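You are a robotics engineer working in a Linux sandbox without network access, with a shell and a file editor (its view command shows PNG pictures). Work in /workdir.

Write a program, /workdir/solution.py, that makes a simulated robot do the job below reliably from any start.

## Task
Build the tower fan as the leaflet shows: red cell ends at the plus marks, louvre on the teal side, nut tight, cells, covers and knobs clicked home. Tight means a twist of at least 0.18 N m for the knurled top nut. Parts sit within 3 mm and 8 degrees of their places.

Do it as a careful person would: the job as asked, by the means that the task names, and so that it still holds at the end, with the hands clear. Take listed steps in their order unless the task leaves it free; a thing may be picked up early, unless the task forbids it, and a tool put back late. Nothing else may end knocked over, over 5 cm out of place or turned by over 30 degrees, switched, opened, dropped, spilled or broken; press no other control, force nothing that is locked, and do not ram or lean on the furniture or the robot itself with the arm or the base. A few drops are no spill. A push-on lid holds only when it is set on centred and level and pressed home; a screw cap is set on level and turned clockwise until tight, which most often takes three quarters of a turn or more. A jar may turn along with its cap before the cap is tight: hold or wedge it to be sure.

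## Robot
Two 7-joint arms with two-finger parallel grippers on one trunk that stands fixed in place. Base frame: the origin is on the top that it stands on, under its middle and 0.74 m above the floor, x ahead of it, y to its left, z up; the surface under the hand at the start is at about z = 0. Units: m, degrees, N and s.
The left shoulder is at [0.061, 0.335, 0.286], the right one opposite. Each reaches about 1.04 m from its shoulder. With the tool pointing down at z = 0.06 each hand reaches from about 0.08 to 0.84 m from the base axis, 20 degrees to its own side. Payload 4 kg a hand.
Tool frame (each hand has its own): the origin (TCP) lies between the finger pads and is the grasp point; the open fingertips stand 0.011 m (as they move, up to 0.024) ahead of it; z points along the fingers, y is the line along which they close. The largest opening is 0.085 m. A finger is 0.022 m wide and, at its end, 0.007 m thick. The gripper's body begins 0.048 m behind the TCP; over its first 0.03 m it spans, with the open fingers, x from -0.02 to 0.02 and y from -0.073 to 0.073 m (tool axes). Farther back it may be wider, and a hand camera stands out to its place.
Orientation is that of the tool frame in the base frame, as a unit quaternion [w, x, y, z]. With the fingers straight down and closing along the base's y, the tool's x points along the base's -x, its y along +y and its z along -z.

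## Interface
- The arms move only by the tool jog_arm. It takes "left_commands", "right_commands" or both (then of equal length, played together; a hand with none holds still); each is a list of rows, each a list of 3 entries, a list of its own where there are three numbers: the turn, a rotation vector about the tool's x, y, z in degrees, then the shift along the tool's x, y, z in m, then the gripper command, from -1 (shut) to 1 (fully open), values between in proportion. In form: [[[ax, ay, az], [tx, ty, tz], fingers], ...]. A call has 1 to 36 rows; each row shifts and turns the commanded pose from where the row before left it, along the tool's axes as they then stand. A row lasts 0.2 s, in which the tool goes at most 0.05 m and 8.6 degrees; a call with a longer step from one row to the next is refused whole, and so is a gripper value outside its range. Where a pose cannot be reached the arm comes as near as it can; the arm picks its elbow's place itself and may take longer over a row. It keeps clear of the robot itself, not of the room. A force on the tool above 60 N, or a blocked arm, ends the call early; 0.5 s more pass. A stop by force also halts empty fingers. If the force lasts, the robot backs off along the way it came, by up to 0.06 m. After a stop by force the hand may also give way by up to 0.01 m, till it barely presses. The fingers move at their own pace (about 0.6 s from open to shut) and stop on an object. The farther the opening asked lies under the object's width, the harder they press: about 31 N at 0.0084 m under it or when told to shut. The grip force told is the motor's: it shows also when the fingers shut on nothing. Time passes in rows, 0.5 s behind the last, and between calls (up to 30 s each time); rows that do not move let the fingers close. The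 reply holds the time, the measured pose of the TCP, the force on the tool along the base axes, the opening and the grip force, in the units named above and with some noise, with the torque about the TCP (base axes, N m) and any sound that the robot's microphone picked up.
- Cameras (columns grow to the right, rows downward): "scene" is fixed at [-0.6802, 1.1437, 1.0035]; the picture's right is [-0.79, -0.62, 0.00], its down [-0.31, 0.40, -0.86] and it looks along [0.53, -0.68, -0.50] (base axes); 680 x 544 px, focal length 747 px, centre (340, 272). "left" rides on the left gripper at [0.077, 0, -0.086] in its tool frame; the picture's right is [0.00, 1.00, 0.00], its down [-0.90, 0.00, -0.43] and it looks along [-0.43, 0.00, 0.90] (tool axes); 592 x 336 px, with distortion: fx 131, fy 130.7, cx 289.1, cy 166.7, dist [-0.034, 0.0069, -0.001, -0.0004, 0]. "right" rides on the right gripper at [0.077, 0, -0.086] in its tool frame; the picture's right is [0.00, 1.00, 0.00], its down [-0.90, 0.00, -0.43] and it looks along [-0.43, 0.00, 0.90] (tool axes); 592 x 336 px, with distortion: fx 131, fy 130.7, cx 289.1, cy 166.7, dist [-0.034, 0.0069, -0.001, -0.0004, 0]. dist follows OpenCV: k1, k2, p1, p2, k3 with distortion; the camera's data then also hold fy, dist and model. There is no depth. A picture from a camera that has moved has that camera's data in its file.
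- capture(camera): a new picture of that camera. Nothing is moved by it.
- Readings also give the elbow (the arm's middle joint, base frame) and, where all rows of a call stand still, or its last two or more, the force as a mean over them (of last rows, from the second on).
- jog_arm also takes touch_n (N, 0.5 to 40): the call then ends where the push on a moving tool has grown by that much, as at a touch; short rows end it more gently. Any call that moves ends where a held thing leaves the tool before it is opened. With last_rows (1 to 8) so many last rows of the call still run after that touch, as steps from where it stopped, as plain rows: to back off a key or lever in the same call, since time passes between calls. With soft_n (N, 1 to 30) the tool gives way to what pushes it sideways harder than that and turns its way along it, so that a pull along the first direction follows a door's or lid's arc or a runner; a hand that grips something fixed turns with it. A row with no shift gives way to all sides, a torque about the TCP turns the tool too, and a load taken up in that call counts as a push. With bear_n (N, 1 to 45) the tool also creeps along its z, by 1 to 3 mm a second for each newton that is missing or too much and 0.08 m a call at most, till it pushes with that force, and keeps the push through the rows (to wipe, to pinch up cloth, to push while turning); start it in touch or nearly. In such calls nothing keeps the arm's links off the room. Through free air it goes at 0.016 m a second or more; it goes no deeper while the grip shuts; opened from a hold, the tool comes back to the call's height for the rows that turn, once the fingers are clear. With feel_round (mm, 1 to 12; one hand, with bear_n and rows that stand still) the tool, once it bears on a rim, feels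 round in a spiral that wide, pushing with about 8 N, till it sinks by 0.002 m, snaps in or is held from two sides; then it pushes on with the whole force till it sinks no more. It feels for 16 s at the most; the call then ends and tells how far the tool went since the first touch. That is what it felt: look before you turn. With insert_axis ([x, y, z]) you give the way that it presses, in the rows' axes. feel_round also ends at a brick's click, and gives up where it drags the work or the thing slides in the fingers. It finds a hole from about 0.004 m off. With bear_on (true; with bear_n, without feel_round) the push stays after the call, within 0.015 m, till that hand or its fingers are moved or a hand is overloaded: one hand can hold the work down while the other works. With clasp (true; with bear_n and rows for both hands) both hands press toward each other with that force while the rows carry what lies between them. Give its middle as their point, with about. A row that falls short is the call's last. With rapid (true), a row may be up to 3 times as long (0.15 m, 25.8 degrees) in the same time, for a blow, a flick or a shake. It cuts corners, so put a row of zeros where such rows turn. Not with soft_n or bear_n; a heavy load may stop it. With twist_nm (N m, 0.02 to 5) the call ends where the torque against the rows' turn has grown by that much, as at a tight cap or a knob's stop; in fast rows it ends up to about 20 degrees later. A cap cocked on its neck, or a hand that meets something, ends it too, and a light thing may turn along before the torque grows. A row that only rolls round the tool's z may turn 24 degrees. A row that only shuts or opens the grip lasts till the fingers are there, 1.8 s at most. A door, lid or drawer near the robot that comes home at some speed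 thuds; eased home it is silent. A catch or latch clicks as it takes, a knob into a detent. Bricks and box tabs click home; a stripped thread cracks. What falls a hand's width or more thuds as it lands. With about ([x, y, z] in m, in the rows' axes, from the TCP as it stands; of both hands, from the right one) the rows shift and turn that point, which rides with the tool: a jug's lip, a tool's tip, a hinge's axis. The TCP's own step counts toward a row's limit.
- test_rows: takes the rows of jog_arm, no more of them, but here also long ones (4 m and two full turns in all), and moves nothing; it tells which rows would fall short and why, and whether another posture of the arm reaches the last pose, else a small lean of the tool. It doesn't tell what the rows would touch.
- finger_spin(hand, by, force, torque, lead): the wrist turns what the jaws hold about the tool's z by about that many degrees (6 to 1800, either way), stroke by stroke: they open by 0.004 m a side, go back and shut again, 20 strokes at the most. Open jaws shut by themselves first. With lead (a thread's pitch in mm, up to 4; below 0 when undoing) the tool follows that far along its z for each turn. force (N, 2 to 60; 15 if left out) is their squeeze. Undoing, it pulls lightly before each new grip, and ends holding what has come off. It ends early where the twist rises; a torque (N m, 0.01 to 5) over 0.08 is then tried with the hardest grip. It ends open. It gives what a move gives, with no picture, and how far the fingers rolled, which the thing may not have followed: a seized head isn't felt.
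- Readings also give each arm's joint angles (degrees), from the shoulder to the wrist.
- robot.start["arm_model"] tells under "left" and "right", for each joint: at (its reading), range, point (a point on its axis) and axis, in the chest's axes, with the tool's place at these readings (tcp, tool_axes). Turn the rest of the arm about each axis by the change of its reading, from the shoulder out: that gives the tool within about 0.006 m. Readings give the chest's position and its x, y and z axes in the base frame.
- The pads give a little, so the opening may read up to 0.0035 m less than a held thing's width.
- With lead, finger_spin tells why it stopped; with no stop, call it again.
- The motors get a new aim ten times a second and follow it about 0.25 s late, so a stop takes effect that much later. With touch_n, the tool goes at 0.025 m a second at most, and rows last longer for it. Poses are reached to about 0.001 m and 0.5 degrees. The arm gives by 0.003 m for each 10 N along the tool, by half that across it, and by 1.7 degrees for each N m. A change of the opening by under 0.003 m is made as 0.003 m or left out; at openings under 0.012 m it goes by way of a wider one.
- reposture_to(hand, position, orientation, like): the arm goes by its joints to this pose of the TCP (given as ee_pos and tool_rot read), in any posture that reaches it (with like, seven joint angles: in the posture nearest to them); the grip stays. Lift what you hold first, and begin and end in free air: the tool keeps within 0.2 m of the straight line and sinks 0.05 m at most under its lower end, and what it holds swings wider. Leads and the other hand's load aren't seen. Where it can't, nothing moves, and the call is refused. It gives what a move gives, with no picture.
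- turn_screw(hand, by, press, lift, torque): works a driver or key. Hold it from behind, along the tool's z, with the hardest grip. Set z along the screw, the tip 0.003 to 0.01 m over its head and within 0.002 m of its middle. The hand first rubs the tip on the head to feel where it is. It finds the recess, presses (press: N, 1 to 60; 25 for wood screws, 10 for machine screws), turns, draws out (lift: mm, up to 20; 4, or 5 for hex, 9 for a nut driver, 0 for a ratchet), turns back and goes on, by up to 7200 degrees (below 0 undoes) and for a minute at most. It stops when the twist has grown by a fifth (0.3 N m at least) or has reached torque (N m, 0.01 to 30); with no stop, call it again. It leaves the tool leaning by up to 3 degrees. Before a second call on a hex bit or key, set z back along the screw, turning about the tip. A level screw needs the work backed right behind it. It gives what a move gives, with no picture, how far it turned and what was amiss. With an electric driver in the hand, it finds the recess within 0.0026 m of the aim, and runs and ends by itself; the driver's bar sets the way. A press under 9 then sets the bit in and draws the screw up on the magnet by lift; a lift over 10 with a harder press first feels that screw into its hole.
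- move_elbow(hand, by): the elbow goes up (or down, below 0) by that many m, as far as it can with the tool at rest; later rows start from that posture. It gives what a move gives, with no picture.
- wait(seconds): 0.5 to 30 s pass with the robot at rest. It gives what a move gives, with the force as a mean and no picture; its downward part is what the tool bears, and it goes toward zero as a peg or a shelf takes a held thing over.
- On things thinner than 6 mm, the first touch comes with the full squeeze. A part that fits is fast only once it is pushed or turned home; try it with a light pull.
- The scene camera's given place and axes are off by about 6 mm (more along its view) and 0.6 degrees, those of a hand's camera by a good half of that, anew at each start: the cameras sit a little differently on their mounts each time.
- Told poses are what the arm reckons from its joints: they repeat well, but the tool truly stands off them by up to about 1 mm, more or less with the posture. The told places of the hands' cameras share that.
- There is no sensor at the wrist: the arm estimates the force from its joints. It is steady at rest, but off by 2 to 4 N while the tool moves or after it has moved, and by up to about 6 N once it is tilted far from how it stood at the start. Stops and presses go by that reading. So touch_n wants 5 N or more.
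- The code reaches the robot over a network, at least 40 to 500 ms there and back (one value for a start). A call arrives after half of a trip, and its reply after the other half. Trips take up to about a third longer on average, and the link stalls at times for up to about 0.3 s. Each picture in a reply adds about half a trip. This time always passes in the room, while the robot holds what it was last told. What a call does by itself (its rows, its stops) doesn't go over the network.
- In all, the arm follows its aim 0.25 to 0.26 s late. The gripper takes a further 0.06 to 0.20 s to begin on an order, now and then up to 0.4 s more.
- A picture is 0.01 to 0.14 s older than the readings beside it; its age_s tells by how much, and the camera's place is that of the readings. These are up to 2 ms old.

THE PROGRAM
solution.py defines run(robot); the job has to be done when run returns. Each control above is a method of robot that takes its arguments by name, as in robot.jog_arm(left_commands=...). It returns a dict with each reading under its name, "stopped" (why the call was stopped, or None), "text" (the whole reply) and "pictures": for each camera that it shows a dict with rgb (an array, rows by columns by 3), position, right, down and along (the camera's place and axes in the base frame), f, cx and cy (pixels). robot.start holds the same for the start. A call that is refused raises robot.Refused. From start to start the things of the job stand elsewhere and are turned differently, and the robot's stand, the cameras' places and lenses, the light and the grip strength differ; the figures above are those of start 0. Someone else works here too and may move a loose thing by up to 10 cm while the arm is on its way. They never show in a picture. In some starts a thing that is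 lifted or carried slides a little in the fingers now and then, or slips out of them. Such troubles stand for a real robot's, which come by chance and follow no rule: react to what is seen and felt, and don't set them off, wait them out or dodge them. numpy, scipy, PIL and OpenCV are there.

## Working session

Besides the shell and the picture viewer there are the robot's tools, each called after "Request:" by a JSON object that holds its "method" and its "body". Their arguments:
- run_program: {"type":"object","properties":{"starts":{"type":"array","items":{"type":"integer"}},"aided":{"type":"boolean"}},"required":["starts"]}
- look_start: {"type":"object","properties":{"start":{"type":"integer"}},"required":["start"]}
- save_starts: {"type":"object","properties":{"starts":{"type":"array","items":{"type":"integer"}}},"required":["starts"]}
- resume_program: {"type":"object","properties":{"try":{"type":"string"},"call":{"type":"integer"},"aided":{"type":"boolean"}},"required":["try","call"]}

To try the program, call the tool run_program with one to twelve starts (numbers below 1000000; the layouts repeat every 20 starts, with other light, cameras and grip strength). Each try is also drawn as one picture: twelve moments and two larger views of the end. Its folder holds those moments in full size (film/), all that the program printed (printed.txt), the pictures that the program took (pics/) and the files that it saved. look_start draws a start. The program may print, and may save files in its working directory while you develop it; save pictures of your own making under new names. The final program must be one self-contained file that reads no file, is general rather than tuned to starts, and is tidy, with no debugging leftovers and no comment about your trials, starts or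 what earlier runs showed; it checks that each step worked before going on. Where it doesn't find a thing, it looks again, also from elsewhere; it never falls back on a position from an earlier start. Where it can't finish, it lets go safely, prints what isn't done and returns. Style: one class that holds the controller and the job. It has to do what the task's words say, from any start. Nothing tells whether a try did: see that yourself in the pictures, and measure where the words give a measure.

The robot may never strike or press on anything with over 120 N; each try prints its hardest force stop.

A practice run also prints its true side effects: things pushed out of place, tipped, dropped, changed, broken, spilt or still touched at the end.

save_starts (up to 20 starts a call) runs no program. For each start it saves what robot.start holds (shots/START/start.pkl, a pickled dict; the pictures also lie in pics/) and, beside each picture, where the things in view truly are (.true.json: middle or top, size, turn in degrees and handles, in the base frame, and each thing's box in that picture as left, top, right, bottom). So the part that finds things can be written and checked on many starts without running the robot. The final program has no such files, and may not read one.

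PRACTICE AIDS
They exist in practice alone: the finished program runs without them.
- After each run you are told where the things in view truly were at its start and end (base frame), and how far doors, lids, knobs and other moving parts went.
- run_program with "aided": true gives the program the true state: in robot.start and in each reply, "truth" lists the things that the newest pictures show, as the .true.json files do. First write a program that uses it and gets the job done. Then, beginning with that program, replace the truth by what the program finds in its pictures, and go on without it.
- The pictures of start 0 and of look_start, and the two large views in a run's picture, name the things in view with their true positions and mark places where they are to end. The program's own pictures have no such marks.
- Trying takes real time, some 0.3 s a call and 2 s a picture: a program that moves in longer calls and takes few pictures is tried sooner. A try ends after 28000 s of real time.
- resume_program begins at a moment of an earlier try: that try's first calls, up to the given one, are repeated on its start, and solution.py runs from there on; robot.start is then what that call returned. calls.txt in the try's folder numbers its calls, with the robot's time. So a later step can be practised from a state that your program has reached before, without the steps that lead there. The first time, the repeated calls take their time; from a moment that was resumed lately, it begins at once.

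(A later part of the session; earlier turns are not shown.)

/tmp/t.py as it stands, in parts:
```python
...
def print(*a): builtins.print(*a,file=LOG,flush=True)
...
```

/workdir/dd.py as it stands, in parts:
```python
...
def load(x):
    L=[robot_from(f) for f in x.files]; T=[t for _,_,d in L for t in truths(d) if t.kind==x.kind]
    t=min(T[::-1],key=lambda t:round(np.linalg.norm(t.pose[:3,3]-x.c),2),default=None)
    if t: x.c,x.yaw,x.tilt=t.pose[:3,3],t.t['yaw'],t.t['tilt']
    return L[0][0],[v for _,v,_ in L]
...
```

View /workdir/v/a.png

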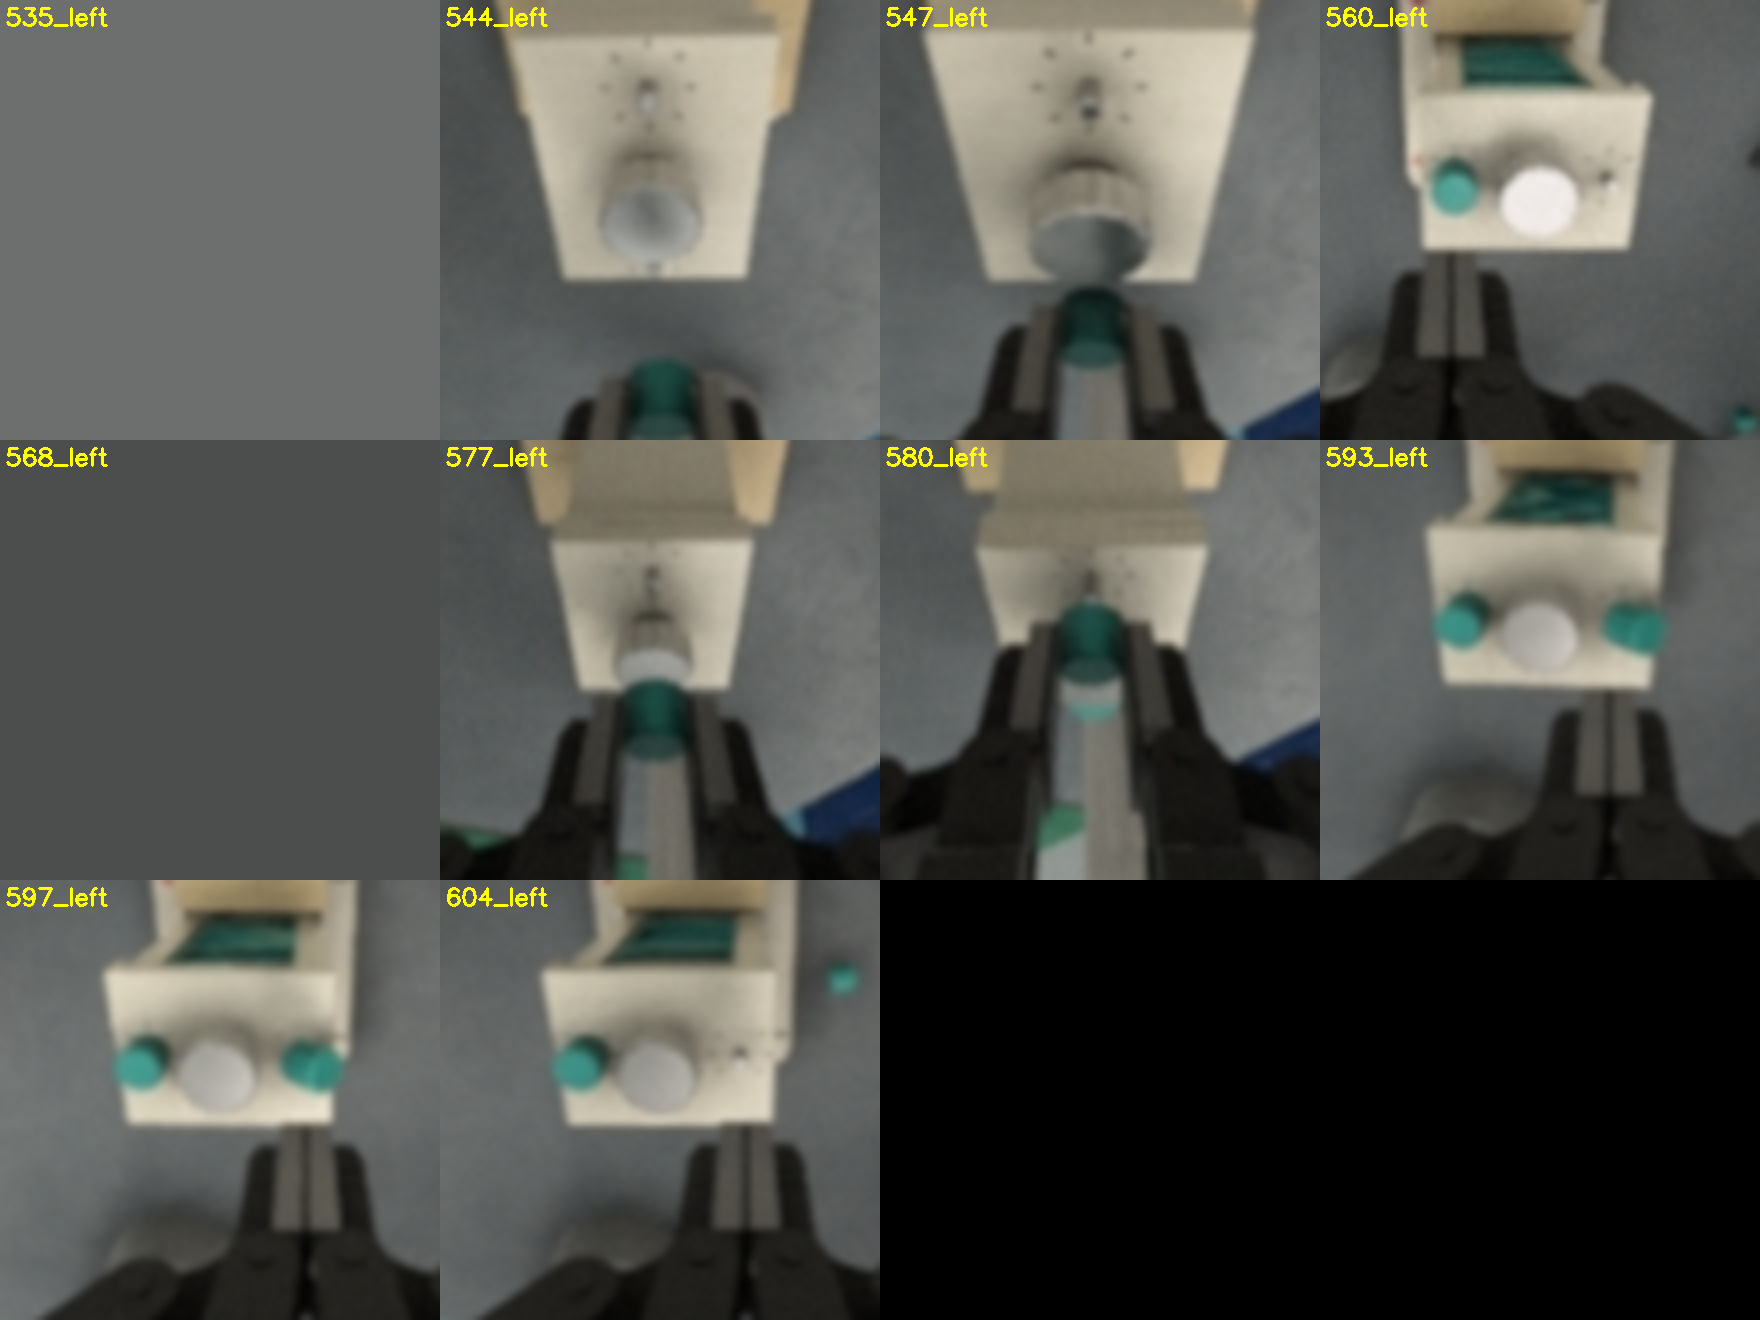

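Request:
{"method": "run_program", "body": {"starts": [240,241,242,243,244,245,246,247,248,249,250,251]}}

```text
start 240: the program ran to its end; ended at 2251 s after 1011 calls; force stops 0; side effects: none; picture: runs/047_start240/film.png
truly, at the start (base frame, m): tower base middle [0.22, -0.071, 0.076], turned -6.0 degrees; ring motor middle [0.385, 0.344, 0.009], turned -140.0 degrees; top plate middle [0.217, -0.279, 0.011], turned 166.0 degrees; impeller drum middle [0.277, 0.064, 0.016], turned -124.0 degrees; impeller drum middle [0.063, 0.144, 0.016], turned -135.0 degrees; impeller drum middle [-0.006, 0.133, 0.016], turned 167.0 degrees; grooved side middle [0.37, -0.239, 0.065], turned 73.0 degrees; grooved side middle [0.356, -0.287, 0.065], turned -107.0 degrees; slatted louvre middle [0.312, -0.359, 0.065], turned -107.0 degrees; intake mesh middle [0.358, -0.373, 0.065], turned -107.0 degrees; knurled top nut middle [-0.033, -0.267, 0.01], turned 121.0 degrees; tower cell middle [0.175, 0.058, 0.009], turned 162.0 degrees; fluted knob middle [-0.048, -0.35, 0.007], turned 39.0 degrees; tower cell middle [0.279, 0.228, 0.009], turned -133.0 degrees; cell cover middle [0.195, 0.339, 0.011], turned -65.0 degrees; fluted knob middle [0.176, -0.457, 0.007], turned -23.0 degrees
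truly, at the end (base frame, m): tower base middle [0.222, -0.066, 0.076], turned -8.0 degrees; top plate middle [0.221, -0.067, 0.137], turned 172.0 degrees; impeller drum middle [0.222, -0.066, 0.048], turned -132.0 degrees; impeller drum middle [0.222, -0.066, 0.08], turned -68.0 degrees; grooved side middle [0.193, -0.062, 0.073], turned 171.0 degrees; grooved side middle [0.251, -0.071, 0.073], turned -8.0 degrees; slatted louvre middle [0.219, -0.088, 0.073], turned -8.0 degrees; intake mesh middle [0.225, -0.045, 0.073], turned -8.0 degrees; knurled top nut middle [0.222, -0.066, 0.15], turned -103.0 degrees; cell cover middle [0.228, -0.021, 0.025], turned -8.0 degrees; fluted knob middle [0.196, -0.063, 0.147], turned 91.0 degrees; cell cover middle [0.215, -0.112, 0.025], turned -8.0 degrees; fluted knob middle [0.247, -0.07, 0.147], turned 13.0 degrees; carton of drums middle [0.543, 0.525, 0.055], turned -92.0 degrees; carton of covers middle [0.549, -0.515, 0.055], turned -88.0 degrees; carton of louvres middle [0.543, -0.325, 0.085], turned -89.0 degrees
second cell: the cell does not go home
second cell: the cell has left the fingers

start 241: the program ran to its end; ended at 2051 s after 793 calls; force stops 0; side effects: none; picture: runs/047_start241/film.png
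truly, at the start (base frame, m): tower base middle [0.074, -0.168, 0.076], turned -153.0 degrees; ring motor middle [0.324, -0.149, 0.009], turned -136.0 degrees; top plate middle [0.325, -0.528, 0.011], turned 105.0 degrees; impeller drum middle [0.24, -0.17, 0.016], turned 32.0 degrees; impeller drum middle [0.08, -0.027, 0.016], turned -89.0 degrees; impeller drum middle [0.35, 0.228, 0.016], turned 168.0 degrees; grooved side middle [0.333, -0.268, 0.065], turned 77.0 degrees; grooved side middle [0.321, -0.317, 0.065], turned -103.0 degrees; slatted louvre middle [0.282, -0.391, 0.065], turned -103.0 degrees; intake mesh middle [0.329, -0.402, 0.065], turned -103.0 degrees; knurled top nut middle [0.216, -0.273, 0.01], turned -161.0 degrees; tower cell middle [0.143, 0.028, 0.009], turned 124.0 degrees; cell cover middle [0.141, 0.16, 0.011], turned -16.0 degrees; fluted knob middle [0.098, -0.433, 0.007], turned 130.0 degrees; tower cell middle [0.327, 0.101, 0.009], turned 76.0 degrees; cell cover middle [0.243, 0.302, 0.011], turned -68.0 degrees
truly, at the end (base frame, m): tower base middle [-0.013, -0.17, 0.076], turned -144.0 degrees; top plate middle [-0.013, -0.169, 0.137], turned 36.0 degrees; grooved side middle [0.01, -0.153, 0.073], turned 36.0 degrees; grooved side middle [-0.037, -0.187, 0.073], turned -145.0 degrees; slatted louvre middle [-0.027, -0.151, 0.073], turned 36.0 degrees; intake mesh middle [-0.001, -0.188, 0.073], turned 35.0 degrees; knurled top nut middle [-0.013, -0.17, 0.15], turned 120.0 degrees; cell cover middle [-0.04, -0.133, 0.025], turned -144.0 degrees; fluted knob middle [0.008, -0.154, 0.147], turned -19.0 degrees; cell cover middle [0.013, -0.207, 0.025], turned 36.0 degrees; fluted knob middle [-0.035, -0.184, 0.147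], turned -117.0 degrees; carton of louvres middle [0.543, -0.375, 0.085], turned -89.0 degrees; carton of drums middle [0.543, 0.475, 0.055], turned -92.0 degrees; carton of covers middle [0.549, -0.565, 0.055], turned -88.0 degrees; slotted block middle [0.315, -0.341, 0.012], turned -103.0 degrees
looking round: the base does not show alike in all pictures
second knob: the knob has left the fingers

start 242: the program ran to its end; ended at 1354 s after 579 calls; force stops 0; side effects: none; picture: runs/047_start242/film.png
truly, at the start (base frame, m): tower base middle [0.28, -0.201, 0.076], turned -179.0 degrees; ring motor middle [0.347, 0.082, 0.009], turned -107.0 degrees; top plate middle [0.286, -0.341, 0.011], turned -177.0 degrees; impeller drum middle [0.418, -0.123, 0.016], turned 129.0 degrees; impeller drum middle [0.336, 0.152, 0.016], turned 174.0 degrees; impeller drum middle [0.404, 0.004, 0.016], turned -105.0 degrees; grooved side middle [0.273, -0.442, 0.065], turned 104.0 degrees; grooved side middle [0.286, -0.49, 0.065], turned -76.0 degrees; slatted louvre middle [0.285, -0.574, 0.065], turned -76.0 degrees; intake mesh middle [0.332, -0.562, 0.065], turned -76.0 degrees; knurled top nut middle [0.127, -0.495, 0.01], turned 22.0 degrees; tower cell middle [0.154, -0.014, 0.009], turned 137.0 degrees; cell cover middle [0.061, 0.112, 0.011], turned -98.0 degrees; fluted knob middle [0.195, -0.609, 0.007], turned 85.0 degrees; tower cell middle [0.251, 0.039, 0.009], turned 89.0 degrees; cell cover middle [0.177, 0.16, 0.011], turned 72.0 degrees
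truly, at the end (base frame, m): tower base middle [0.281, -0.2, 0.076], turned -179.0 degrees; top plate middle [0.281, -0.2, 0.137], turned -179.0 degrees; grooved side middle [0.252, -0.201, 0.073], turned -180.0 degrees; grooved side middle [0.31, -0.2, 0.073], turned 0.0 degrees; slatted louvre middle [0.281, -0.178, 0.073], turned 1.0 degrees; intake mesh middle [0.281, -0.223, 0.073], turned 1.0 degrees; knurled top nut middle [0.281, -0.2, 0.15], turned 51.0 degrees; cell cover middle [0.282, -0.246, 0.025], turned -179.0 degrees; fluted knob middle [0.255, -0.2, 0.147], turned 118.0 degrees; cell cover middle [0.28, -0.154, 0.025], turned 1.0 degrees; fluted knob middle [0.307, -0.199, 0.147], turned -104.0 degrees; slotted block middle [0.292, -0.514, 0.012], turned -76.0 degrees; carton of louvres middle [0.593, -0.525, 0.085], turned -89.0 degrees; carton of trim rings middle [0.599, 0.555, 0.055], turned -88.0 degrees

start 243: the program ran to its end; ended at 1539 s after 572 calls; force stops 0; side effects: none; picture: runs/047_start243/film.png
truly, at the start (base frame, m): tower base middle [0.333, -0.246, 0.076], turned 179.0 degrees; ring motor middle [0.353, -0.04, 0.009], turned -158.0 degrees; top plate middle [0.18, -0.319, 0.011], turned 9.0 degrees; impeller drum middle [0.213, -0.221, 0.016], turned 39.0 degrees; impeller drum middle [0.26, 0.084, 0.016], turned 115.0 degrees; impeller drum middle [0.126, -0.078, 0.016], turned -84.0 degrees; grooved side middle [0.31, -0.367, 0.065], turned 108.0 degrees; grooved side middle [0.326, -0.415, 0.065], turned -72.0 degrees; slatted louvre middle [0.331, -0.498, 0.065], turned -72.0 degrees; intake mesh middle [0.377, -0.483, 0.065], turned -72.0 degrees; knurled top nut middle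 [0.15, -0.469, 0.01], turned -52.0 degrees; tower cell middle [0.272, -0.066, 0.009], turned 5.0 degrees; cell cover middle [0.105, 0.128, 0.011], turned 114.0 degrees; fluted knob middle [0.209, -0.581, 0.007], turned -178.0 degrees; tower cell middle [0.219, 0.032, 0.009], turned 178.0 degrees; cell cover middle [0.351, 0.172, 0.011], turned 97.0 degrees
truly, at the end (base frame, m): tower base middle [0.342, -0.226, 0.076], turned 179.0 degrees; top plate middle [0.342, -0.226, 0.137], turned -1.0 degrees; impeller drum middle [0.341, -0.225, 0.08], turned 67.0 degrees; impeller drum middle [0.342, -0.225, 0.048], turned 174.0 degrees; impeller drum middle [0.341, -0.226, 0.112], turned -56.0 degrees; grooved side middle [0.371, -0.226, 0.073], turned -1.0 degrees; grooved side middle [0.313, -0.225, 0.073], turned 179.0 degrees; slatted louvre middle [0.342, -0.203, 0.073], turned -1.0 degrees; intake mesh middle [0.341, -0.248, 0.073], turned -1.0 degrees; knurled top nut middle [0.342, -0.226, 0.15], turned -51.0 degrees; cell cover middle [0.341, -0.272, 0.025], turned -1.0 degrees; fluted knob middle [0.316, -0.226, 0.147], turned -148.0 degrees; cell cover middle [0.342, -0.18, 0.025], turned -1.0 degrees; fluted knob middle [0.368, -0.227, 0.147], turned -118.0 degrees; slotted block middle [0.334, -0.438, 0.012], turned -72.0 degrees; carton of louvres middle [0.593, -0.525, 0.085], turned -89.0 degrees

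start 244: the program ran to its end; ended at 1381 s after 570 calls; force stops 0; side effects: none; picture: runs/047_start244/film.png
truly, at the start (base frame, m): tower base middle [0.217, -0.185, 0.076], turned 169.0 degrees; ring motor middle [0.367, -0.19, 0.009], turned -141.0 degrees; top plate middle [0.074, -0.567, 0.011], turned -121.0 degrees; impeller drum middle [0.342, 0.206, 0.016], turned -101.0 degrees; impeller drum middle [0.215, 0.324, 0.016], turned -114.0 degrees; impeller drum middle [0.421, 0.381, 0.016], turned -134.0 degrees; grooved side middle [0.35, -0.328, 0.065], turned 119.0 degrees; grooved side middle [0.374, -0.372, 0.065], turned -61.0 degrees; slatted louvre middle [0.394, -0.453, 0.065], turned -61.0 degrees; intake mesh middle [0.436, -0.43, 0.065], turned -61.0 degrees; knurled top nut middle [0.122, -0.382, 0.01], turned -11.0 degrees; tower cell middle [0.035, 0.111, 0.009], turned -144.0 degrees; cell cover middle [0.282, 0.109, 0.011], turned -105.0 degrees; fluted knob middle [0.18, -0.45, 0.007], turned -158.0 degrees; tower cell middle [0.244, -0.007, 0.009], turned -99.0 degrees; cell cover middle [0.2, 0.193, 0.011], turned -52.0 degrees
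truly, at the end (base frame, m): tower base middle [0.218, -0.185, 0.076], turned 169.0 degrees; top plate middle [0.218, -0.185, 0.137], turned -11.0 degrees; impeller drum middle [0.218, -0.185, 0.048], turned -128.0 degrees; impeller drum middle [0.218, -0.185, 0.08], turned -112.0 degrees; grooved side middle [0.19, -0.179, 0.073], turned 169.0 degrees; grooved side middle [0.247, -0.191, 0.073], turned -11.0 degrees; intake mesh middle [0.214, -0.207, 0.073], turned 169.0 degrees; knurled top nut middle [0.218, -0.185, 0.15], turned -80.0 degrees; cell cover middle [0.209, -0.23, 0.025], turned 169.0 degrees; fluted knob middle [0.244, -0.19, 0.147], turned -123.0 degrees; cell cover middle [0.227, -0.14, 0.025], turned -11.0 degrees; fluted knob middle [0.193, -0.18, 0.147], turned -178.0 degrees; slotted block middle [0.386, -0.394, 0.012], turned -61.0 degrees; carton of louvres middle [0.593, -0.425, 0.085], turned -89.0 degrees; carton of drums middle [0.593, 0.425, 0.055], turned -92.0 degrees

start 245: the program ran to its end; ended at 8797 s after 3627 calls; force stops 0; side effects: tf knob0 on the floor; picture: runs/047_start245/film.png
truly, at the start (base frame, m): tower base middle [0.16, 0.014, 0.076], turned 119.0 degrees; ring motor middle [0.28, -0.05, 0.009], turned -89.0 degrees; top plate middle [0.16, -0.164, 0.011], turned -119.0 degrees; impeller drum middle [0.388, 0.131, 0.016], turned 65.0 degrees; impeller drum middle [0.37, -0.18, 0.016], turned -60.0 degrees; impeller drum middle [0.345, 0.286, 0.016], turned 161.0 degrees; grooved side middle [0.344, -0.267, 0.065], turned 86.0 degrees; grooved side middle [0.34, -0.317, 0.065], turned -94.0 degrees; slatted louvre middle [0.313, -0.396, 0.065], turned -94.0 degrees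; intake mesh middle [0.361, -0.4, 0.065], turned -94.0 degrees; knurled top nut middle [0.253, -0.371, 0.01], turned -131.0 degrees; tower cell middle [0.086, 0.157, 0.009], turned -98.0 degrees; cell cover middle [0.227, 0.156, 0.011], turned -99.0 degrees; tower cell middle [0.288, 0.127, 0.009], turned 73.0 degrees; cell cover middle [0.222, 0.278, 0.011], turned 120.0 degrees; fluted knob middle [0.256, -0.432, 0.007], turned -119.0 degrees
truly, at the end (base frame, m): tower base middle [0.156, 0.002, 0.076], turned 104.0 degrees; top plate middle [0.156, 0.002, 0.137], turned -76.0 degrees; grooved side middle [0.149, 0.03, 0.073], turned 104.0 degrees; grooved side middle [0.163, -0.026, 0.073], turned -76.0 degrees; intake mesh middle [0.134, -0.003, 0.073], turned -76.0 degrees; knurled top nut middle [0.156, 0.002, 0.15], turned -162.0 degrees; cell cover middle [0.111, -0.009, 0.025], turned -76.0 degrees; cell cover middle [0.201, 0.013, 0.025], turned 104.0 degrees; fluted knob middle [0.15, 0.027, 0.147], turned 16.0 degrees; carton of louvres middle [0.593, -0.425, 0.085], turned -89.0 degrees; slotted block middle [0.338, -0.342, 0.012], turned -94.0 degrees; carton of drums middle [0.593, 0.425, 0.055], turned -92.0 degrees
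second drum: the drum has left the fingers
second knob: the knob has left the fingers
second knob: the left arm finds no free way
second knob: the knob is not between the fingers
second knob: the knob is not where it was
second knob: the knob is not where it was
second knob: the second knob is not to be seen
second knob: the knob is not between the fingers
second knob: the knob is not between the fingers
second knob: the knob is not between the fingers
second knob: the knob is not between the fingers
second knob: the knob is not where it was
second knob: the knob is not between the fingers
Not done: second knob

start 246: the program ran to its end; ended at 1401 s after 632 calls; force stops 0; side effects: none; picture: runs/047_start246/film.png
truly, at the start (base frame, m): tower base middle [0.257, -0.153, 0.076], turned -140.0 degrees; ring motor middle [0.111, -0.25, 0.009], turned -169.0 degrees; top plate middle [0.423, -0.318, 0.011], turned -97.0 degrees; impeller drum middle [0.048, -0.098, 0.016], turned 157.0 degrees; impeller drum middle [0.318, -0.326, 0.016], turned -70.0 degrees; impeller drum middle [0.262, 0.065, 0.016], turned 16.0 degrees; grooved side middle [0.349, -0.449, 0.065], turned 110.0 degrees; grooved side middle [0.366, -0.496, 0.065], turned -70.0 degrees; slatted louvre middle [0.373, -0.58, 0.065], turned -70.0 degrees; intake mesh middle [0.418, -0.564, 0.065], turned -70.0 degrees; knurled top nut middle [0.255, -0.472, 0.01], turned -151.0 degrees; tower cell middle [0.149, 0.031, 0.009], turned 106.0 degrees; cell cover middle [0.1, 0.177, 0.011], turned 26.0 degrees; fluted knob middle [0.176, -0.452, 0.007], turned -135.0 degrees; tower cell middle [0.391, -0.032, 0.009], turned -129.0 degrees; cell cover middle [0.343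, 0.134, 0.011], turned -72.0 degrees
truly, at the end (base frame, m): tower base middle [0.258, -0.153, 0.076], turned -140.0 degrees; ring motor middle [0.257, -0.152, 0.023], turned -86.0 degrees; top plate middle [0.257, -0.153, 0.137], turned -141.0 degrees; impeller drum middle [0.258, -0.152, 0.112], turned -161.0 degrees; impeller drum middle [0.258, -0.152, 0.08], turned -120.0 degrees; impeller drum middle [0.258, -0.152, 0.048], turned -4.0 degrees; grooved side middle [0.235, -0.171, 0.073], turned -141.0 degrees; grooved side middle [0.28, -0.134, 0.073], turned 40.0 degrees; slatted louvre middle [0.243, -0.135, 0.073], turned 40.0 degrees; intake mesh middle [0.272, -0.17, 0.073], turned 40.0 degrees; knurled top nut middle [0.258, -0.153, 0.15], turned -150.0 degrees; cell cover middle [0.287, -0.188, 0.025], turned 40.0 degrees; fluted knob middle [0.237, -0.169, 0.147], turned -66.0 degrees; cell cover middle [0.228, -0.117, 0.025], turned 40.0 degrees; fluted knob middle [0.277, -0.136, 0.147], turned 158.0 degrees; slotted block middle [0.374, -0.52, 0.012], turned -70.0 degrees
first cell: the cell has left the fingers

start 247: the program ran to its end; ended at 1758 s after 779 calls; force stops 0; side effects: none; picture: runs/047_start247/film.png
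truly, at the start (base frame, m): tower base middle [0.155, -0.185, 0.076], turned 18.0 degrees; ring motor middle [0.095, 0.009, 0.009], turned -162.0 degrees; top plate middle [0.231, -0.489, 0.011], turned 23.0 degrees; impeller drum middle [0.433, -0.056, 0.016], turned 64.0 degrees; impeller drum middle [0.295, -0.145, 0.016], turned -177.0 degrees; impeller drum middle [0.271, 0.239, 0.016], turned -128.0 degrees; grooved side middle [0.365, -0.287, 0.065], turned 93.0 degrees; grooved side middle [0.367, -0.337, 0.065], turned -87.0 degrees; slatted louvre middle [0.35, -0.419, 0.065], turned -87.0 degrees; intake mesh middle [0.398, -0.417, 0.065], turned -87.0 degrees; tower cell middle [0.158, -0.039, 0.009], turned -68.0 degrees; cell cover middle [0.194, 0.149, 0.011], turned 83.0 degrees; tower cell middle [0.24, -0.055, 0.009], turned -129.0 degrees; cell cover middle [0.326, 0.113, 0.011], turned 101.0 degrees; fluted knob middle [0.259, -0.696, 0.007], turned 116.0 degrees; carton of louvres middle [0.593, -0.525, 0.085], turned -89.0 degrees
truly, at the end (base frame, m): tower base middle [0.155, -0.185, 0.076], turned 17.0 degrees; ring motor middle [0.155, -0.184, 0.023], turned -87.0 degrees; top plate middle [0.155, -0.185, 0.137], turned 17.0 degrees; impeller drum middle [0.155, -0.185, 0.112], turned 172.0 degrees; impeller drum middle [0.155, -0.185, 0.08], turned -105.0 degrees; impeller drum middle [0.155, -0.185, 0.048], turned -105.0 degrees; grooved side middle [0.182, -0.176, 0.073], turned 17.0 degrees; grooved side middle [0.127, -0.193, 0.073], turned -163.0 degrees; slatted louvre middle [0.161, -0.207, 0.073], turned 17.0 degrees; intake mesh middle [0.148, -0.163, 0.073], turned -163.0 degrees; knurled top nut middle [0.155, -0.185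, 0.15], turned -179.0 degrees; cell cover middle [0.141, -0.141, 0.025], turned -163.0 degrees; fluted knob middle [0.13, -0.193, 0.147], turned -127.0 degrees; cell cover middle [0.168, -0.229, 0.025], turned -163.0 degrees; fluted knob middle [0.18, -0.177, 0.147], turned 127.0 degrees; carton of louvres middle [0.593, -0.525, 0.085], turned -89.0 degrees
second drum: the drum has left the fingers
louvre: the louvre does not go home

start 248: the program ran to its end; ended at 1416 s after 618 calls; force stops 0; side effects: none; picture: runs/047_start248/film.png
truly, at the start (base frame, m): tower base middle [0.395, -0.262, 0.076], turned -162.0 degrees; ring motor middle [0.381, -0.069, 0.009], turned 136.0 degrees; top plate middle [0.117, -0.18, 0.011], turned -91.0 degrees; impeller drum middle [0.158, -0.051, 0.016], turned 166.0 degrees; impeller drum middle [0.374, 0.095, 0.016], turned 161.0 degrees; impeller drum middle [0.111, 0.105, 0.016], turned 80.0 degrees; grooved side middle [0.343, -0.398, 0.065], turned 84.0 degrees; grooved side middle [0.337, -0.447, 0.065], turned -96.0 degrees; slatted louvre middle [0.307, -0.526, 0.065], turned -96.0 degrees; intake mesh middle [0.354, -0.531, 0.065], turned -96.0 degrees; knurled top nut middle [0.167, -0.496, 0.01], turned -175.0 degrees; tower cell middle [0.253, -0.141, 0.009], turned 94.0 degrees; cell cover middle [0.116, 0.183, 0.011], turned 131.0 degrees; fluted knob middle [0.252, -0.596, 0.007], turned 152.0 degrees; tower cell middle [0.306, -0.109, 0.009], turned -107.0 degrees; cell cover middle [0.394, 0.232, 0.011], turned -2.0 degrees
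truly, at the end (base frame, m): tower base middle [0.39, -0.239, 0.076], turned -162.0 degrees; top plate middle [0.39, -0.239, 0.137], turned 18.0 degrees; impeller drum middle [0.39, -0.238, 0.048], turned -117.0 degrees; impeller drum middle [0.39, -0.238, 0.08], turned 164.0 degrees; impeller drum middle [0.39, -0.239, 0.112], turned 8.0 degrees; grooved side middle [0.418, -0.229, 0.073], turned 18.0 degrees; grooved side middle [0.362, -0.247, 0.073], turned -162.0 degrees; slatted louvre middle [0.383, -0.217, 0.073], turned 18.0 degrees; intake mesh middle [0.397, -0.26, 0.073], turned 18.0 degrees; knurled top nut middle [0.39, -0.239, 0.15], turned -106.0 degrees; cell cover middle [0.376, -0.195, 0.025], turned 18.0 degrees; fluted knob middle [0.365, -0.247, 0.147], turned -146.0 degrees; cell cover middle [0.404, -0.282, 0.025], turned -162.0 degrees; fluted knob middle [0.415, -0.231, 0.147], turned 4.0 degrees; slotted block middle [0.334, -0.472, 0.012], turned -96.0 degrees; carton of louvres middle [0.593, -0.525, 0.085], turned -89.0 degrees
second cell: the left arm finds no free way

start 249: the program ran to its end; ended at 5105 s after 2376 calls; force stops 0; side effects: none; picture: runs/047_start249/film.png
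truly, at the start (base frame, m): tower base middle [0.198, -0.208, 0.076], turned 67.0 degrees; ring motor middle [0.41, -0.155, 0.009], turned 159.0 degrees; top plate middle [0.221, -0.413, 0.011], turned 4.0 degrees; impeller drum middle [0.253, 0.093, 0.016], turned -1.0 degrees; impeller drum middle [0.048, 0.155, 0.016], turned -73.0 degrees; impeller drum middle [0.36, 0.27, 0.016], turned 121.0 degrees; grooved side middle [0.402, -0.336, 0.065], turned 63.0 degrees; grooved side middle [0.379, -0.381, 0.065], turned -117.0 degrees; slatted louvre middle [0.323, -0.443, 0.065], turned -117.0 degrees; intake mesh middle [0.365, -0.465, 0.065], turned -117.0 degrees; knurled top nut middle [0.207, -0.531, 0.01], turned -54.0 degrees; tower cell middle [0.086, -0.087, 0.009], turned 21.0 degrees; cell cover middle [0.138, 0.063, 0.011], turned -39.0 degrees; fluted knob middle [0.261, -0.574, 0.007], turned 96.0 degrees; tower cell middle [0.236, -0.04, 0.009], turned -116.0 degrees; cell cover middle [0.275, 0.179, 0.011], turned 90.0 degrees
truly, at the end (base frame, m): tower base middle [0.198, -0.209, 0.076], turned 67.0 degrees; top plate middle [0.198, -0.209, 0.137], turned 67.0 degrees; grooved side middle [0.209, -0.182, 0.073], turned 67.0 degrees; grooved side middle [0.187, -0.236, 0.073], turned -113.0 degrees; slatted louvre middle [0.218, -0.218, 0.073], turned 67.0 degrees; knurled top nut middle [0.198, -0.209, 0.15], turned -13.0 degrees; cell cover middle [0.24, -0.227, 0.025], turned 67.0 degrees; fluted knob middle [0.208, -0.185, 0.147], turned -166.0 degrees; cell cover middle [0.156, -0.191, 0.025], turned -113.0 degrees; fluted knob middle [0.187, -0.233, 0.147], turned 70.0 degrees; slotted block middle [0.367, -0.403, 0.012], turned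 -117.0 degrees; carton of louvres middle [0.593, -0.525, 0.085], turned -89.0 degrees; carton of trim rings middle [0.599, 0.555, 0.055], turned -88.0 degrees
first cell: the cell has left the fingers
second cell: the second cell is not to be seen
second cell: the second cell is not to be seen
second cell: the cell is not between the fingers
second cell: the second cell is not to be seen
second cell: the cell is not between the fingers
second cell: the right arm finds no free way

start 250: the program ran to its end; ended at 1710 s after 668 calls; force stops 0; side effects: none; picture: runs/047_start250/film.png
truly, at the start (base frame, m): tower base middle [0.196, 0.023, 0.076], turned -28.0 degrees; ring motor middle [0.111, -0.216, 0.009], turned 176.0 degrees; top plate middle [0.214, -0.206, 0.011], turned 156.0 degrees; impeller drum middle [0.384, 0.079, 0.016], turned -66.0 degrees; impeller drum middle [0.063, 0.224, 0.016], turned -145.0 degrees; grooved side middle [0.303, -0.307, 0.065], turned 117.0 degrees; grooved side middle [0.326, -0.351, 0.065], turned -63.0 degrees; slatted louvre middle [0.344, -0.433, 0.065], turned -63.0 degrees; intake mesh middle [0.386, -0.411, 0.065], turned -63.0 degrees; knurled top nut middle [0.051, -0.244, 0.01], turned -90.0 degrees; tower cell middle [-0.002, 0.177, 0.009], turned -64.0 degrees; cell cover middle [0.154, 0.23, 0.011], turned 111.0 degrees; fluted knob middle [0.159, -0.338, 0.007], turned -34.0 degrees; tower cell middle [0.253, 0.175, 0.009], turned -95.0 degrees; cell cover middle [0.197, 0.407, 0.011], turned 166.0 degrees; fluted knob middle [0.172, -0.445, 0.007], turned -178.0 degrees
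truly, at the end (base frame, m): tower base middle [0.19, 0.031, 0.076], turned -37.0 degrees; top plate middle [0.19, 0.031, 0.137], turned 143.0 degrees; grooved side middle [0.167, 0.049, 0.073], turned 143.0 degrees; grooved side middle [0.213, 0.014, 0.073], turned -37.0 degrees; slatted louvre middle [0.177, 0.013, 0.073], turned -37.0 degrees; intake mesh middle [0.204, 0.049, 0.073], turned -37.0 degrees; knurled top nut middle [0.19, 0.031, 0.15], turned -145.0 degrees; cell cover middle [0.218, 0.067, 0.025], turned 143.0 degrees; fluted knob middle [0.211, 0.016, 0.147], turned -105.0 degrees; cell cover middle [0.162, -0.006, 0.025], turned 142.0 degrees; fluted knob middle [0.17, 0.047, 0.147], turned 80.0 degrees; carton of louvres middle [0.543, -0.375, 0.085], turned -89.0 degrees; carton of drums middle [0.543, 0.475, 0.055], turned -92.0 degrees; carton of covers middle [0.549, -0.565, 0.055], turned -88.0 degrees; slotted block middle [0.337, -0.373, 0.012], turned -63.0 degrees
second cover: the cover is not where it was

start 251: the program ran to its end; ended at 1535 s after 663 calls; force stops 0; side effects: none; picture: runs/047_start251/film.png
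truly, at the start (base frame, m): tower base middle [0.215, -0.206, 0.076], turned -9.0 degrees; ring motor middle [0.082, 0.202, 0.009], turned -4.0 degrees; top plate middle [0.065, -0.214, 0.011], turned 141.0 degrees; impeller drum middle [0.334, -0.187, 0.016], turned -23.0 degrees; impeller drum middle [0.111, 0.052, 0.016], turned -122.0 degrees; impeller drum middle [0.36, 0.274, 0.016], turned 104.0 degrees; grooved side middle [0.321, -0.382, 0.065], turned 81.0 degrees; grooved side middle [0.313, -0.432, 0.065], turned -99.0 degrees; slatted louvre middle [0.279, -0.508, 0.065], turned -99.0 degrees; intake mesh middle [0.327, -0.516, 0.065], turned -99.0 degrees; knurled top nut middle [0.213, -0.424, 0.01], turned 67.0 degrees; tower cell middle [0.164, -0.069, 0.009], turned -152.0 degrees; cell cover middle [0.191, 0.296, 0.011], turned 23.0 degrees; fluted knob middle [0.089, -0.534, 0.007], turned -125.0 degrees; tower cell middle [0.314, 0.0, 0.009], turned 134.0 degrees; cell cover middle [0.182, 0.184, 0.011], turned -67.0 degrees
truly, at the end (base frame, m): tower base middle [0.221, -0.201, 0.076], turned -3.0 degrees; top plate middle [0.22, -0.201, 0.137], turned 177.0 degrees; grooved side middle [0.249, -0.203, 0.073], turned -3.0 degrees; grooved side middle [0.191, -0.2, 0.073], turned 177.0 degrees; slatted louvre middle [0.219, -0.224, 0.073], turned -3.0 degrees; knurled top nut middle [0.221, -0.201, 0.15], turned 96.0 degrees; cell cover middle [0.223, -0.155, 0.025], turned 177.0 degrees; fluted knob middle [0.194, -0.2, 0.147], turned -66.0 degrees; cell cover middle [0.218, -0.247, 0.025], turned -3.0 degrees; fluted knob middle [0.246, -0.203, 0.147], turned 77.0 degrees; carton of louvres middle [0.543, -0.475, 0.085], turned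 -89.0 degrees; slotted block middle [0.309, -0.456, 0.012], turned -99.0 degrees; carton of trim rings middle [0.549, 0.605, 0.055], turned -88.0 degrees; carton of drums middle [0.543, 0.375, 0.055], turned -92.0 degrees; carton of covers middle [0.549, -0.665, 0.055], turned -88.0 degrees
nut: the nut is not where it was
```

View /workdir/runs/047_start245/film.png

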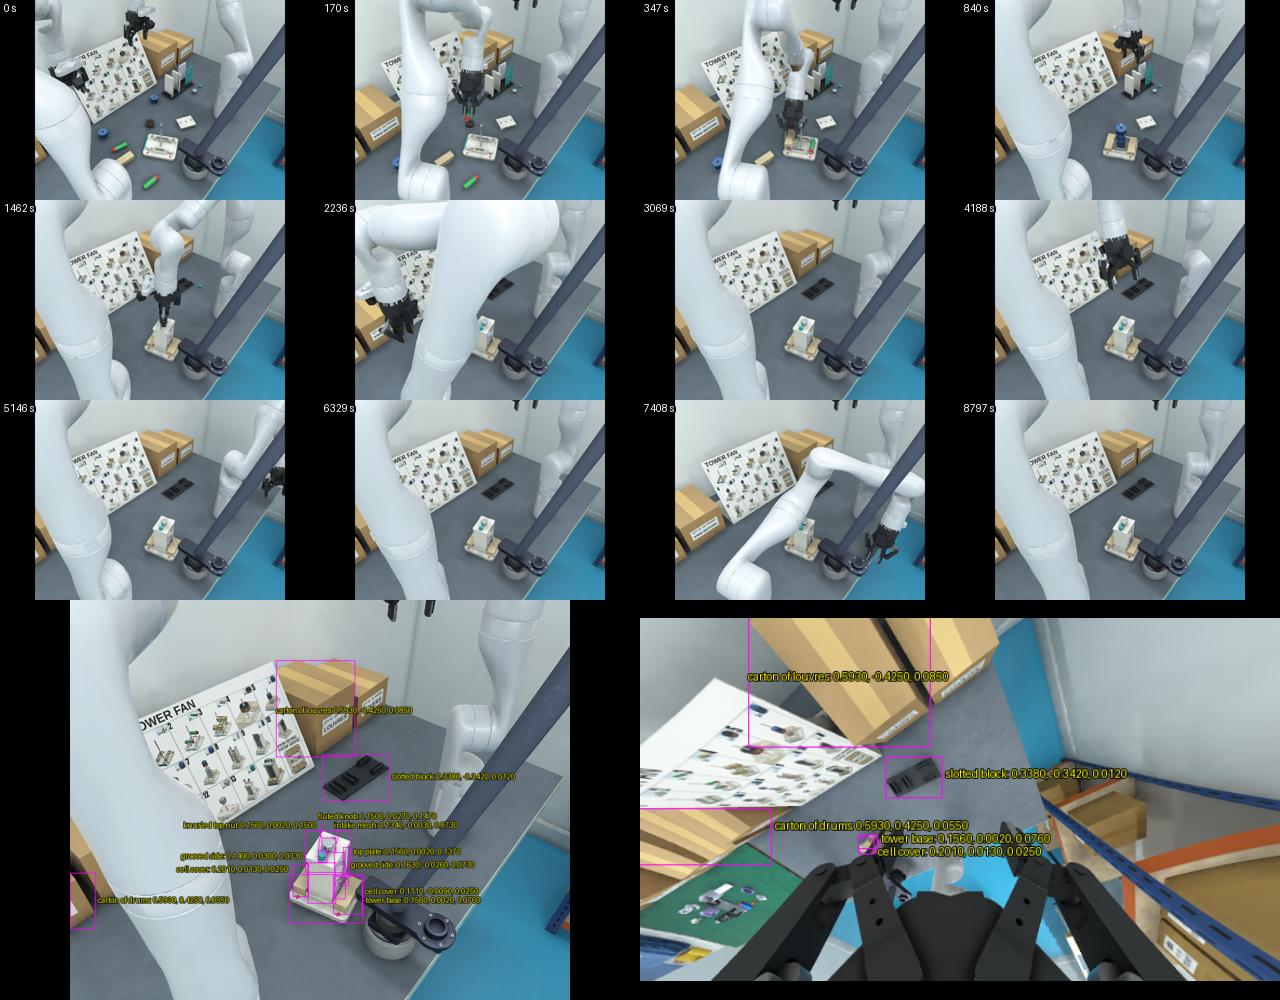

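```bash
cd /workdir; ls runs/047_start245/pics | grep png | sort -n | awk -F_ '$1>=560 && $1<=1300' | tr '\n' ' '; echo; cat dev.sh build.sh; ls src tails; cat off.py
```

```text
561_right.png 574_right.png 585_left.png 593_left.png 596_left.png 607_left.png 616_right.png 630_right.png 637_left.png 645_left.png 648_left.png 663_right.png 667_right.png 691_right.png 700_right.png 703_right.png 715_right.png 726_left.png 737_left.png 740_left.png 743_left.png 747_left.png 750_left.png 753_left.png 757_left.png 761_right.png 764_right.png 768_right.png 771_right.png 774_right.png 778_right.png 781_right.png 788_right.png 795_left.png 800_left.png 804_left.png 813_right.png 821_right.png 826_right.png 830_right.png 834_right.png 839_right.png 847_right.png 857_right.png 869_left.png 880_right.png 884_right.png 895_left.png 906_right.png 914_left.png 927_right.png 931_right.png 935_right.png 939_right.png 943_right.png 954_left.png 962_left.png 968_left.png 986_left.png 992_left.png 998_right.png 1001_right.png 1004_right.png 1007_right.png 1010_right.png 1014_right.png 1019_right.png 1027_left.png 1033_left.png 1043_left.png 1047_left.png 1068_left.png 1079_right.png 1086_right.png 1094_right.png 1098_right.png 1104_right.png 1110_right.png 1119_right.png 1133_left.png 1137_left.png 1140_left.png 1143_left.png 1147_left.png 1152_left.png 1155_left.png 1159_right.png 1162_right.png 1165_right.png 1168_right.png 1172_right.png 1176_right.png 1179_right.png 1187_right.png 1191_right.png 1195_right.png 1200_right.png 1204_right.png 1214_right.png 1218_right.png 1223_right.png 1227_right.png 1232_right.png 1240_right.png 1247_left.png 1254_right.png 1258_right.png 1262_right.png 1271_right.png 1278_right.png 1288_left.png 1293_left.png 
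#!/bin/bash
cd /workdir; cat tails/log.py tails/${1:-full}.py > /tmp/t.py && ./build.sh /tmp/t.py
#!/bin/bash
cd /workdir; cat src/[a-y]_*.py ${1:-src/z_run.py} > solution.py; python -m py_compile solution.py
src:
a_geometry.py
b_shapes.py
c_parts.py
d_planning.py
e_edges.py
f_finding.py
g_strays.py
k_motion.py
l_sight.py
m_plan.py
n_handling.py
o_job.py
z_run.py

tails:
common.py
drops.py
forced.py
full.py
log.py
n1.py
r1.py
res.py
x1.py
x2.py
x3.py
x4.py
import sys,time,pickle,glob,os
for f in sorted(glob.glob('/workdir/src/[a-j]_*.py')): exec(compile(open(f).read(),f,'exec'))
from PIL import Image
from dev import tile
NAMES={'tower base':'base','ring motor':'motor','top plate':'plate','impeller drum':'drum','grooved side':'side','slatted louvre':'louvre','intake mesh':'mesh','knurled top nut':'nut','tower cell':'cell','cell cover':'cover','fluted knob':'knob','slotted block':'rack'}
def R(a,n=1,k=1000): return (np.asarray(a)*k).round(n).tolist()
def loadv(f,mounts=None):
    d=pickle.load(open(f,'rb')); h=d['hand']; rd=d['read']; S=list(MAST)
    for o in HANDS: S+=arm_solids(Arm(*d['arms'][o][:5],[]),np.radians(rd[o+'_joint angles']))[:3 if o==h else None]
    m=mounts[h] if mounts else d['mount']
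    return make_view(h,d,m,rd[h+'_gripper_width'],S,[]),d
def truths(d):
    t=d['truth']; t=t['things'] if isinstance(t,dict) else t
    return [SimpleNamespace(kind=NAMES[u['name']],t=u,pose=standing(*u['centre'][:2],u['centre'][2]-(0.076 if 'base' in u['name'] else 0),u['yaw'])) for u in t if u['name'] in NAMES]
def draw(view,sets,centre=None,size=50,zoom=4,others=()):
    c=project(view,centre if centre is not None else sets[0][0].pose[:3,3]); x0,y0=int(c[0]-size),int(c[1]-size)
    M=np.array([[zoom,0,(-x0+.5)*zoom-.5],[0,zoom,(-y0+.5)*zoom-.5]],float)
    im=cv2.warpAffine(view.image,M,(2*size*zoom,)*2,flags=cv2.INTER_CUBIC).clip(0,255).astype(np.uint8)
    for S,col in zip(sets,[(255,0,255),(255,255,0),(0,255,255)]*9):
        p,_,rim=visible_outline(view,S,list(others))
        for q,r in zip(project(view,p)@M[:,:2].T+M[:,2],rim): cv2.circle(im,(int(q[0]*16),int(q[1]*16)),12 if r else 6,col,-1,cv2.LINE_AA,4)
    return im
def cal(run,tags=('spin',)):
    V=[loadv(f,{h:np.zeros(6) for h in HANDS}) for f in sorted(glob.glob(run+'/cap*.pkl')) if any(t in f for t in tags)]
    out={}
    for h in HANDS:
        vs=[v for v,d in V if v.hand==h]; b=[t for v,d in V if v.hand==h for t in truths(d) if t.kind=='base'][-1]
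        B=KINDS['base'].solids
        m,p,s=fit_mount(vs,B,b.pose,posed(b.pose,KINDS['base'].extras)); out[h]=(m,p,s,b.pose)
    return out

def mounts(run):
    f=run+'/mounts.pk'
    if not os.path.exists(f): o=cal(run,('spin','survey') if '010' in run or '009' in run else ('survey','take_base')); pickle.dump({h:o[h][0] for h in HANDS},open(f,'wb'))
    return pickle.load(open(f,'rb'))
def alltruth(V):
    out=[]
    for v,d in V:
        for t in truths(d):
            if not any(u.kind==t.kind and gap(u.pose,t.pose)[0]<0.004 for u in out): out.append(t)
    return out

def robot_from(f):
    """FanBuilder with the state stored in a capture."""
    src=''.join(open(g).read() for g in sorted(glob.glob('/workdir/src/[k-y]_*.py')))
    if 'FanBuilder' not in globals(): exec(compile(src,'cls','exec'),globals())
    d=pickle.load(open(f,'rb')); s=FanBuilder.__new__(FanBuilder); s.state=d.get('read'); s.arms={h:Arm(*a[:5],[]) for h,a in d['arms'].items()}
    s.things=[Thing(k,p,h,e) for k,p,h,e in d['things']]
    for t in s.things: t.host=None if t.host is None else s.things[t.host]
    for t,n in zip(s.things,d.get('steps',[])): t.step=next((x for x in STEPS if x.name==n),None)
    s.base=next((t for t in s.things if t.kind=='base'),None); s.room=[Solid(*r) for r in d['room']]; s.walls_seen=d['walls_seen']
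    s.held=d['held'] and SimpleNamespace(**dict(d['held'],part=s.things[d['held']['part']]))
    for k in ('bias','aim','jaws','mounts','last_seen'): setattr(s,k,dict(d.get(k,{})))
    s.rng=np.random.default_rng(0); s.attempt=0; s.rests={h:s.rest_posture(h) for h in HANDS}
    if 'hand' not in d: return s,None,d
    s.robot=SimpleNamespace(capture=lambda camera:dict(pictures={camera:d}))
    return s,s.look(d['hand']),d
```

```bash
cd /workdir && export OMP_NUM_THREADS=1 && cat > sheet.py <<'E'
# sheet.py RUN lo hi [cols] [scale]: contact sheet of a run's pictures -> v/a.png
import cv2,glob,numpy as np,os,sys
run=glob.glob('runs/'+sys.argv[1]+'*')[0]; lo,hi=int(sys.argv[2]),int(sys.argv[3]); cols=int(sys.argv[4]) if len(sys.argv)>4 else 3; k=float(sys.argv[5]) if len(sys.argv)>5 else 1
num=lambda f:int(os.path.basename(f).split('_')[0])
ims=[]
for f in sorted((f for f in glob.glob(run+'/pics/*.png') if lo<=num(f)<=hi),key=num):
    im=cv2.resize(cv2.imread(f),(int(592*k),int(336*k)),interpolation=cv2.INTER_AREA); cv2.putText(im,os.path.basename(f)[:-4],(5,25),0,.7,(0,255,255),2); ims.append(im)
while len(ims)%cols: ims.append(ims[0]*0)
cv2.imwrite('v/a.png',np.vstack([np.hstack(ims[i:i+cols]) for i in range(0,len(ims),cols)]))
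E
python sheet.py 047_start245 667 768; python - <<'E'
import json,glob,numpy as np
for n in (691,700,703,715,726,737):
    j=json.load(open(glob.glob(f'/workdir/runs/047_start245/pics/{n}_*.json')[0])); print(n,np.round(j['position'],3),np.round(j['along'],2))
E
sed -n 690,740p runs/047_start245/calls.txt | tr '\n' ';'
```

```text
691 [ 0.352 -0.488  0.123] [-0.66  0.38 -0.65]
700 [0.124 0.133 0.262] [ 0.18 -0.74 -0.65]
703 [0.122 0.134 0.232] [ 0.18 -0.74 -0.65]
715 [0.225 0.047 0.309] [-0.42 -0.11 -0.9 ]
726 [ 0.196 -0.368  0.122] [-0.39 -0.66 -0.65]
737 [0.334 0.106 0.379] [-0.27 -0.06 -0.96]
690 1581.7 s jog_arm;691 1581.8 s capture;692 1584.8 s jog_arm;693 1585.7 s jog_arm;694 1585.8 s capture;695 1589.5 s jog_arm;696 1590.3 s jog_arm;697 1590.4 s capture;698 1595.2 s jog_arm;699 1601.7 s reposture_to;700 1602.5 s jog_arm;701 1602.6 s capture;702 1606.0 s jog_arm;703 1611.9 s reposture_to;704 1612.7 s jog_arm;705 1612.8 s capture;706 1618.3 s reposture_to;707 1619.1 s jog_arm;708 1619.3 s capture;709 1624.1 s reposture_to;710 1624.9 s jog_arm;711 1625.0 s capture;712 1627.4 s jog_arm;713 1628.2 s jog_arm;714 1628.3 s capture;715 1632.7 s reposture_to;716 1633.5 s jog_arm;717 1633.6 s capture;718 1640.5 s reposture_to;719 1645.8 s reposture_to;720 1646.6 s jog_arm;721 1646.7 s capture;722 1653.2 s jog_arm;723 1654.0 s jog_arm;724 1654.1 s capture;725 1662.2 s jog_arm;726 1663.6 s jog_arm;727 1665.2 s jog_arm;728 1667.6 s jog_arm;729 1669.3 s reposture_to;730 1670.2 s jog_arm;731 1670.3 s capture;732 1673.4 s jog_arm;733 1675.0 s jog_arm;734 1676.6 s jog_arm;735 1684.0 s jog_arm;736 1686.8 s jog_arm;737 1688.3 s jog_arm;738 1688.4 s capture;739 1689.9 s jog_arm;740 1691.5 s jog_arm;
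```

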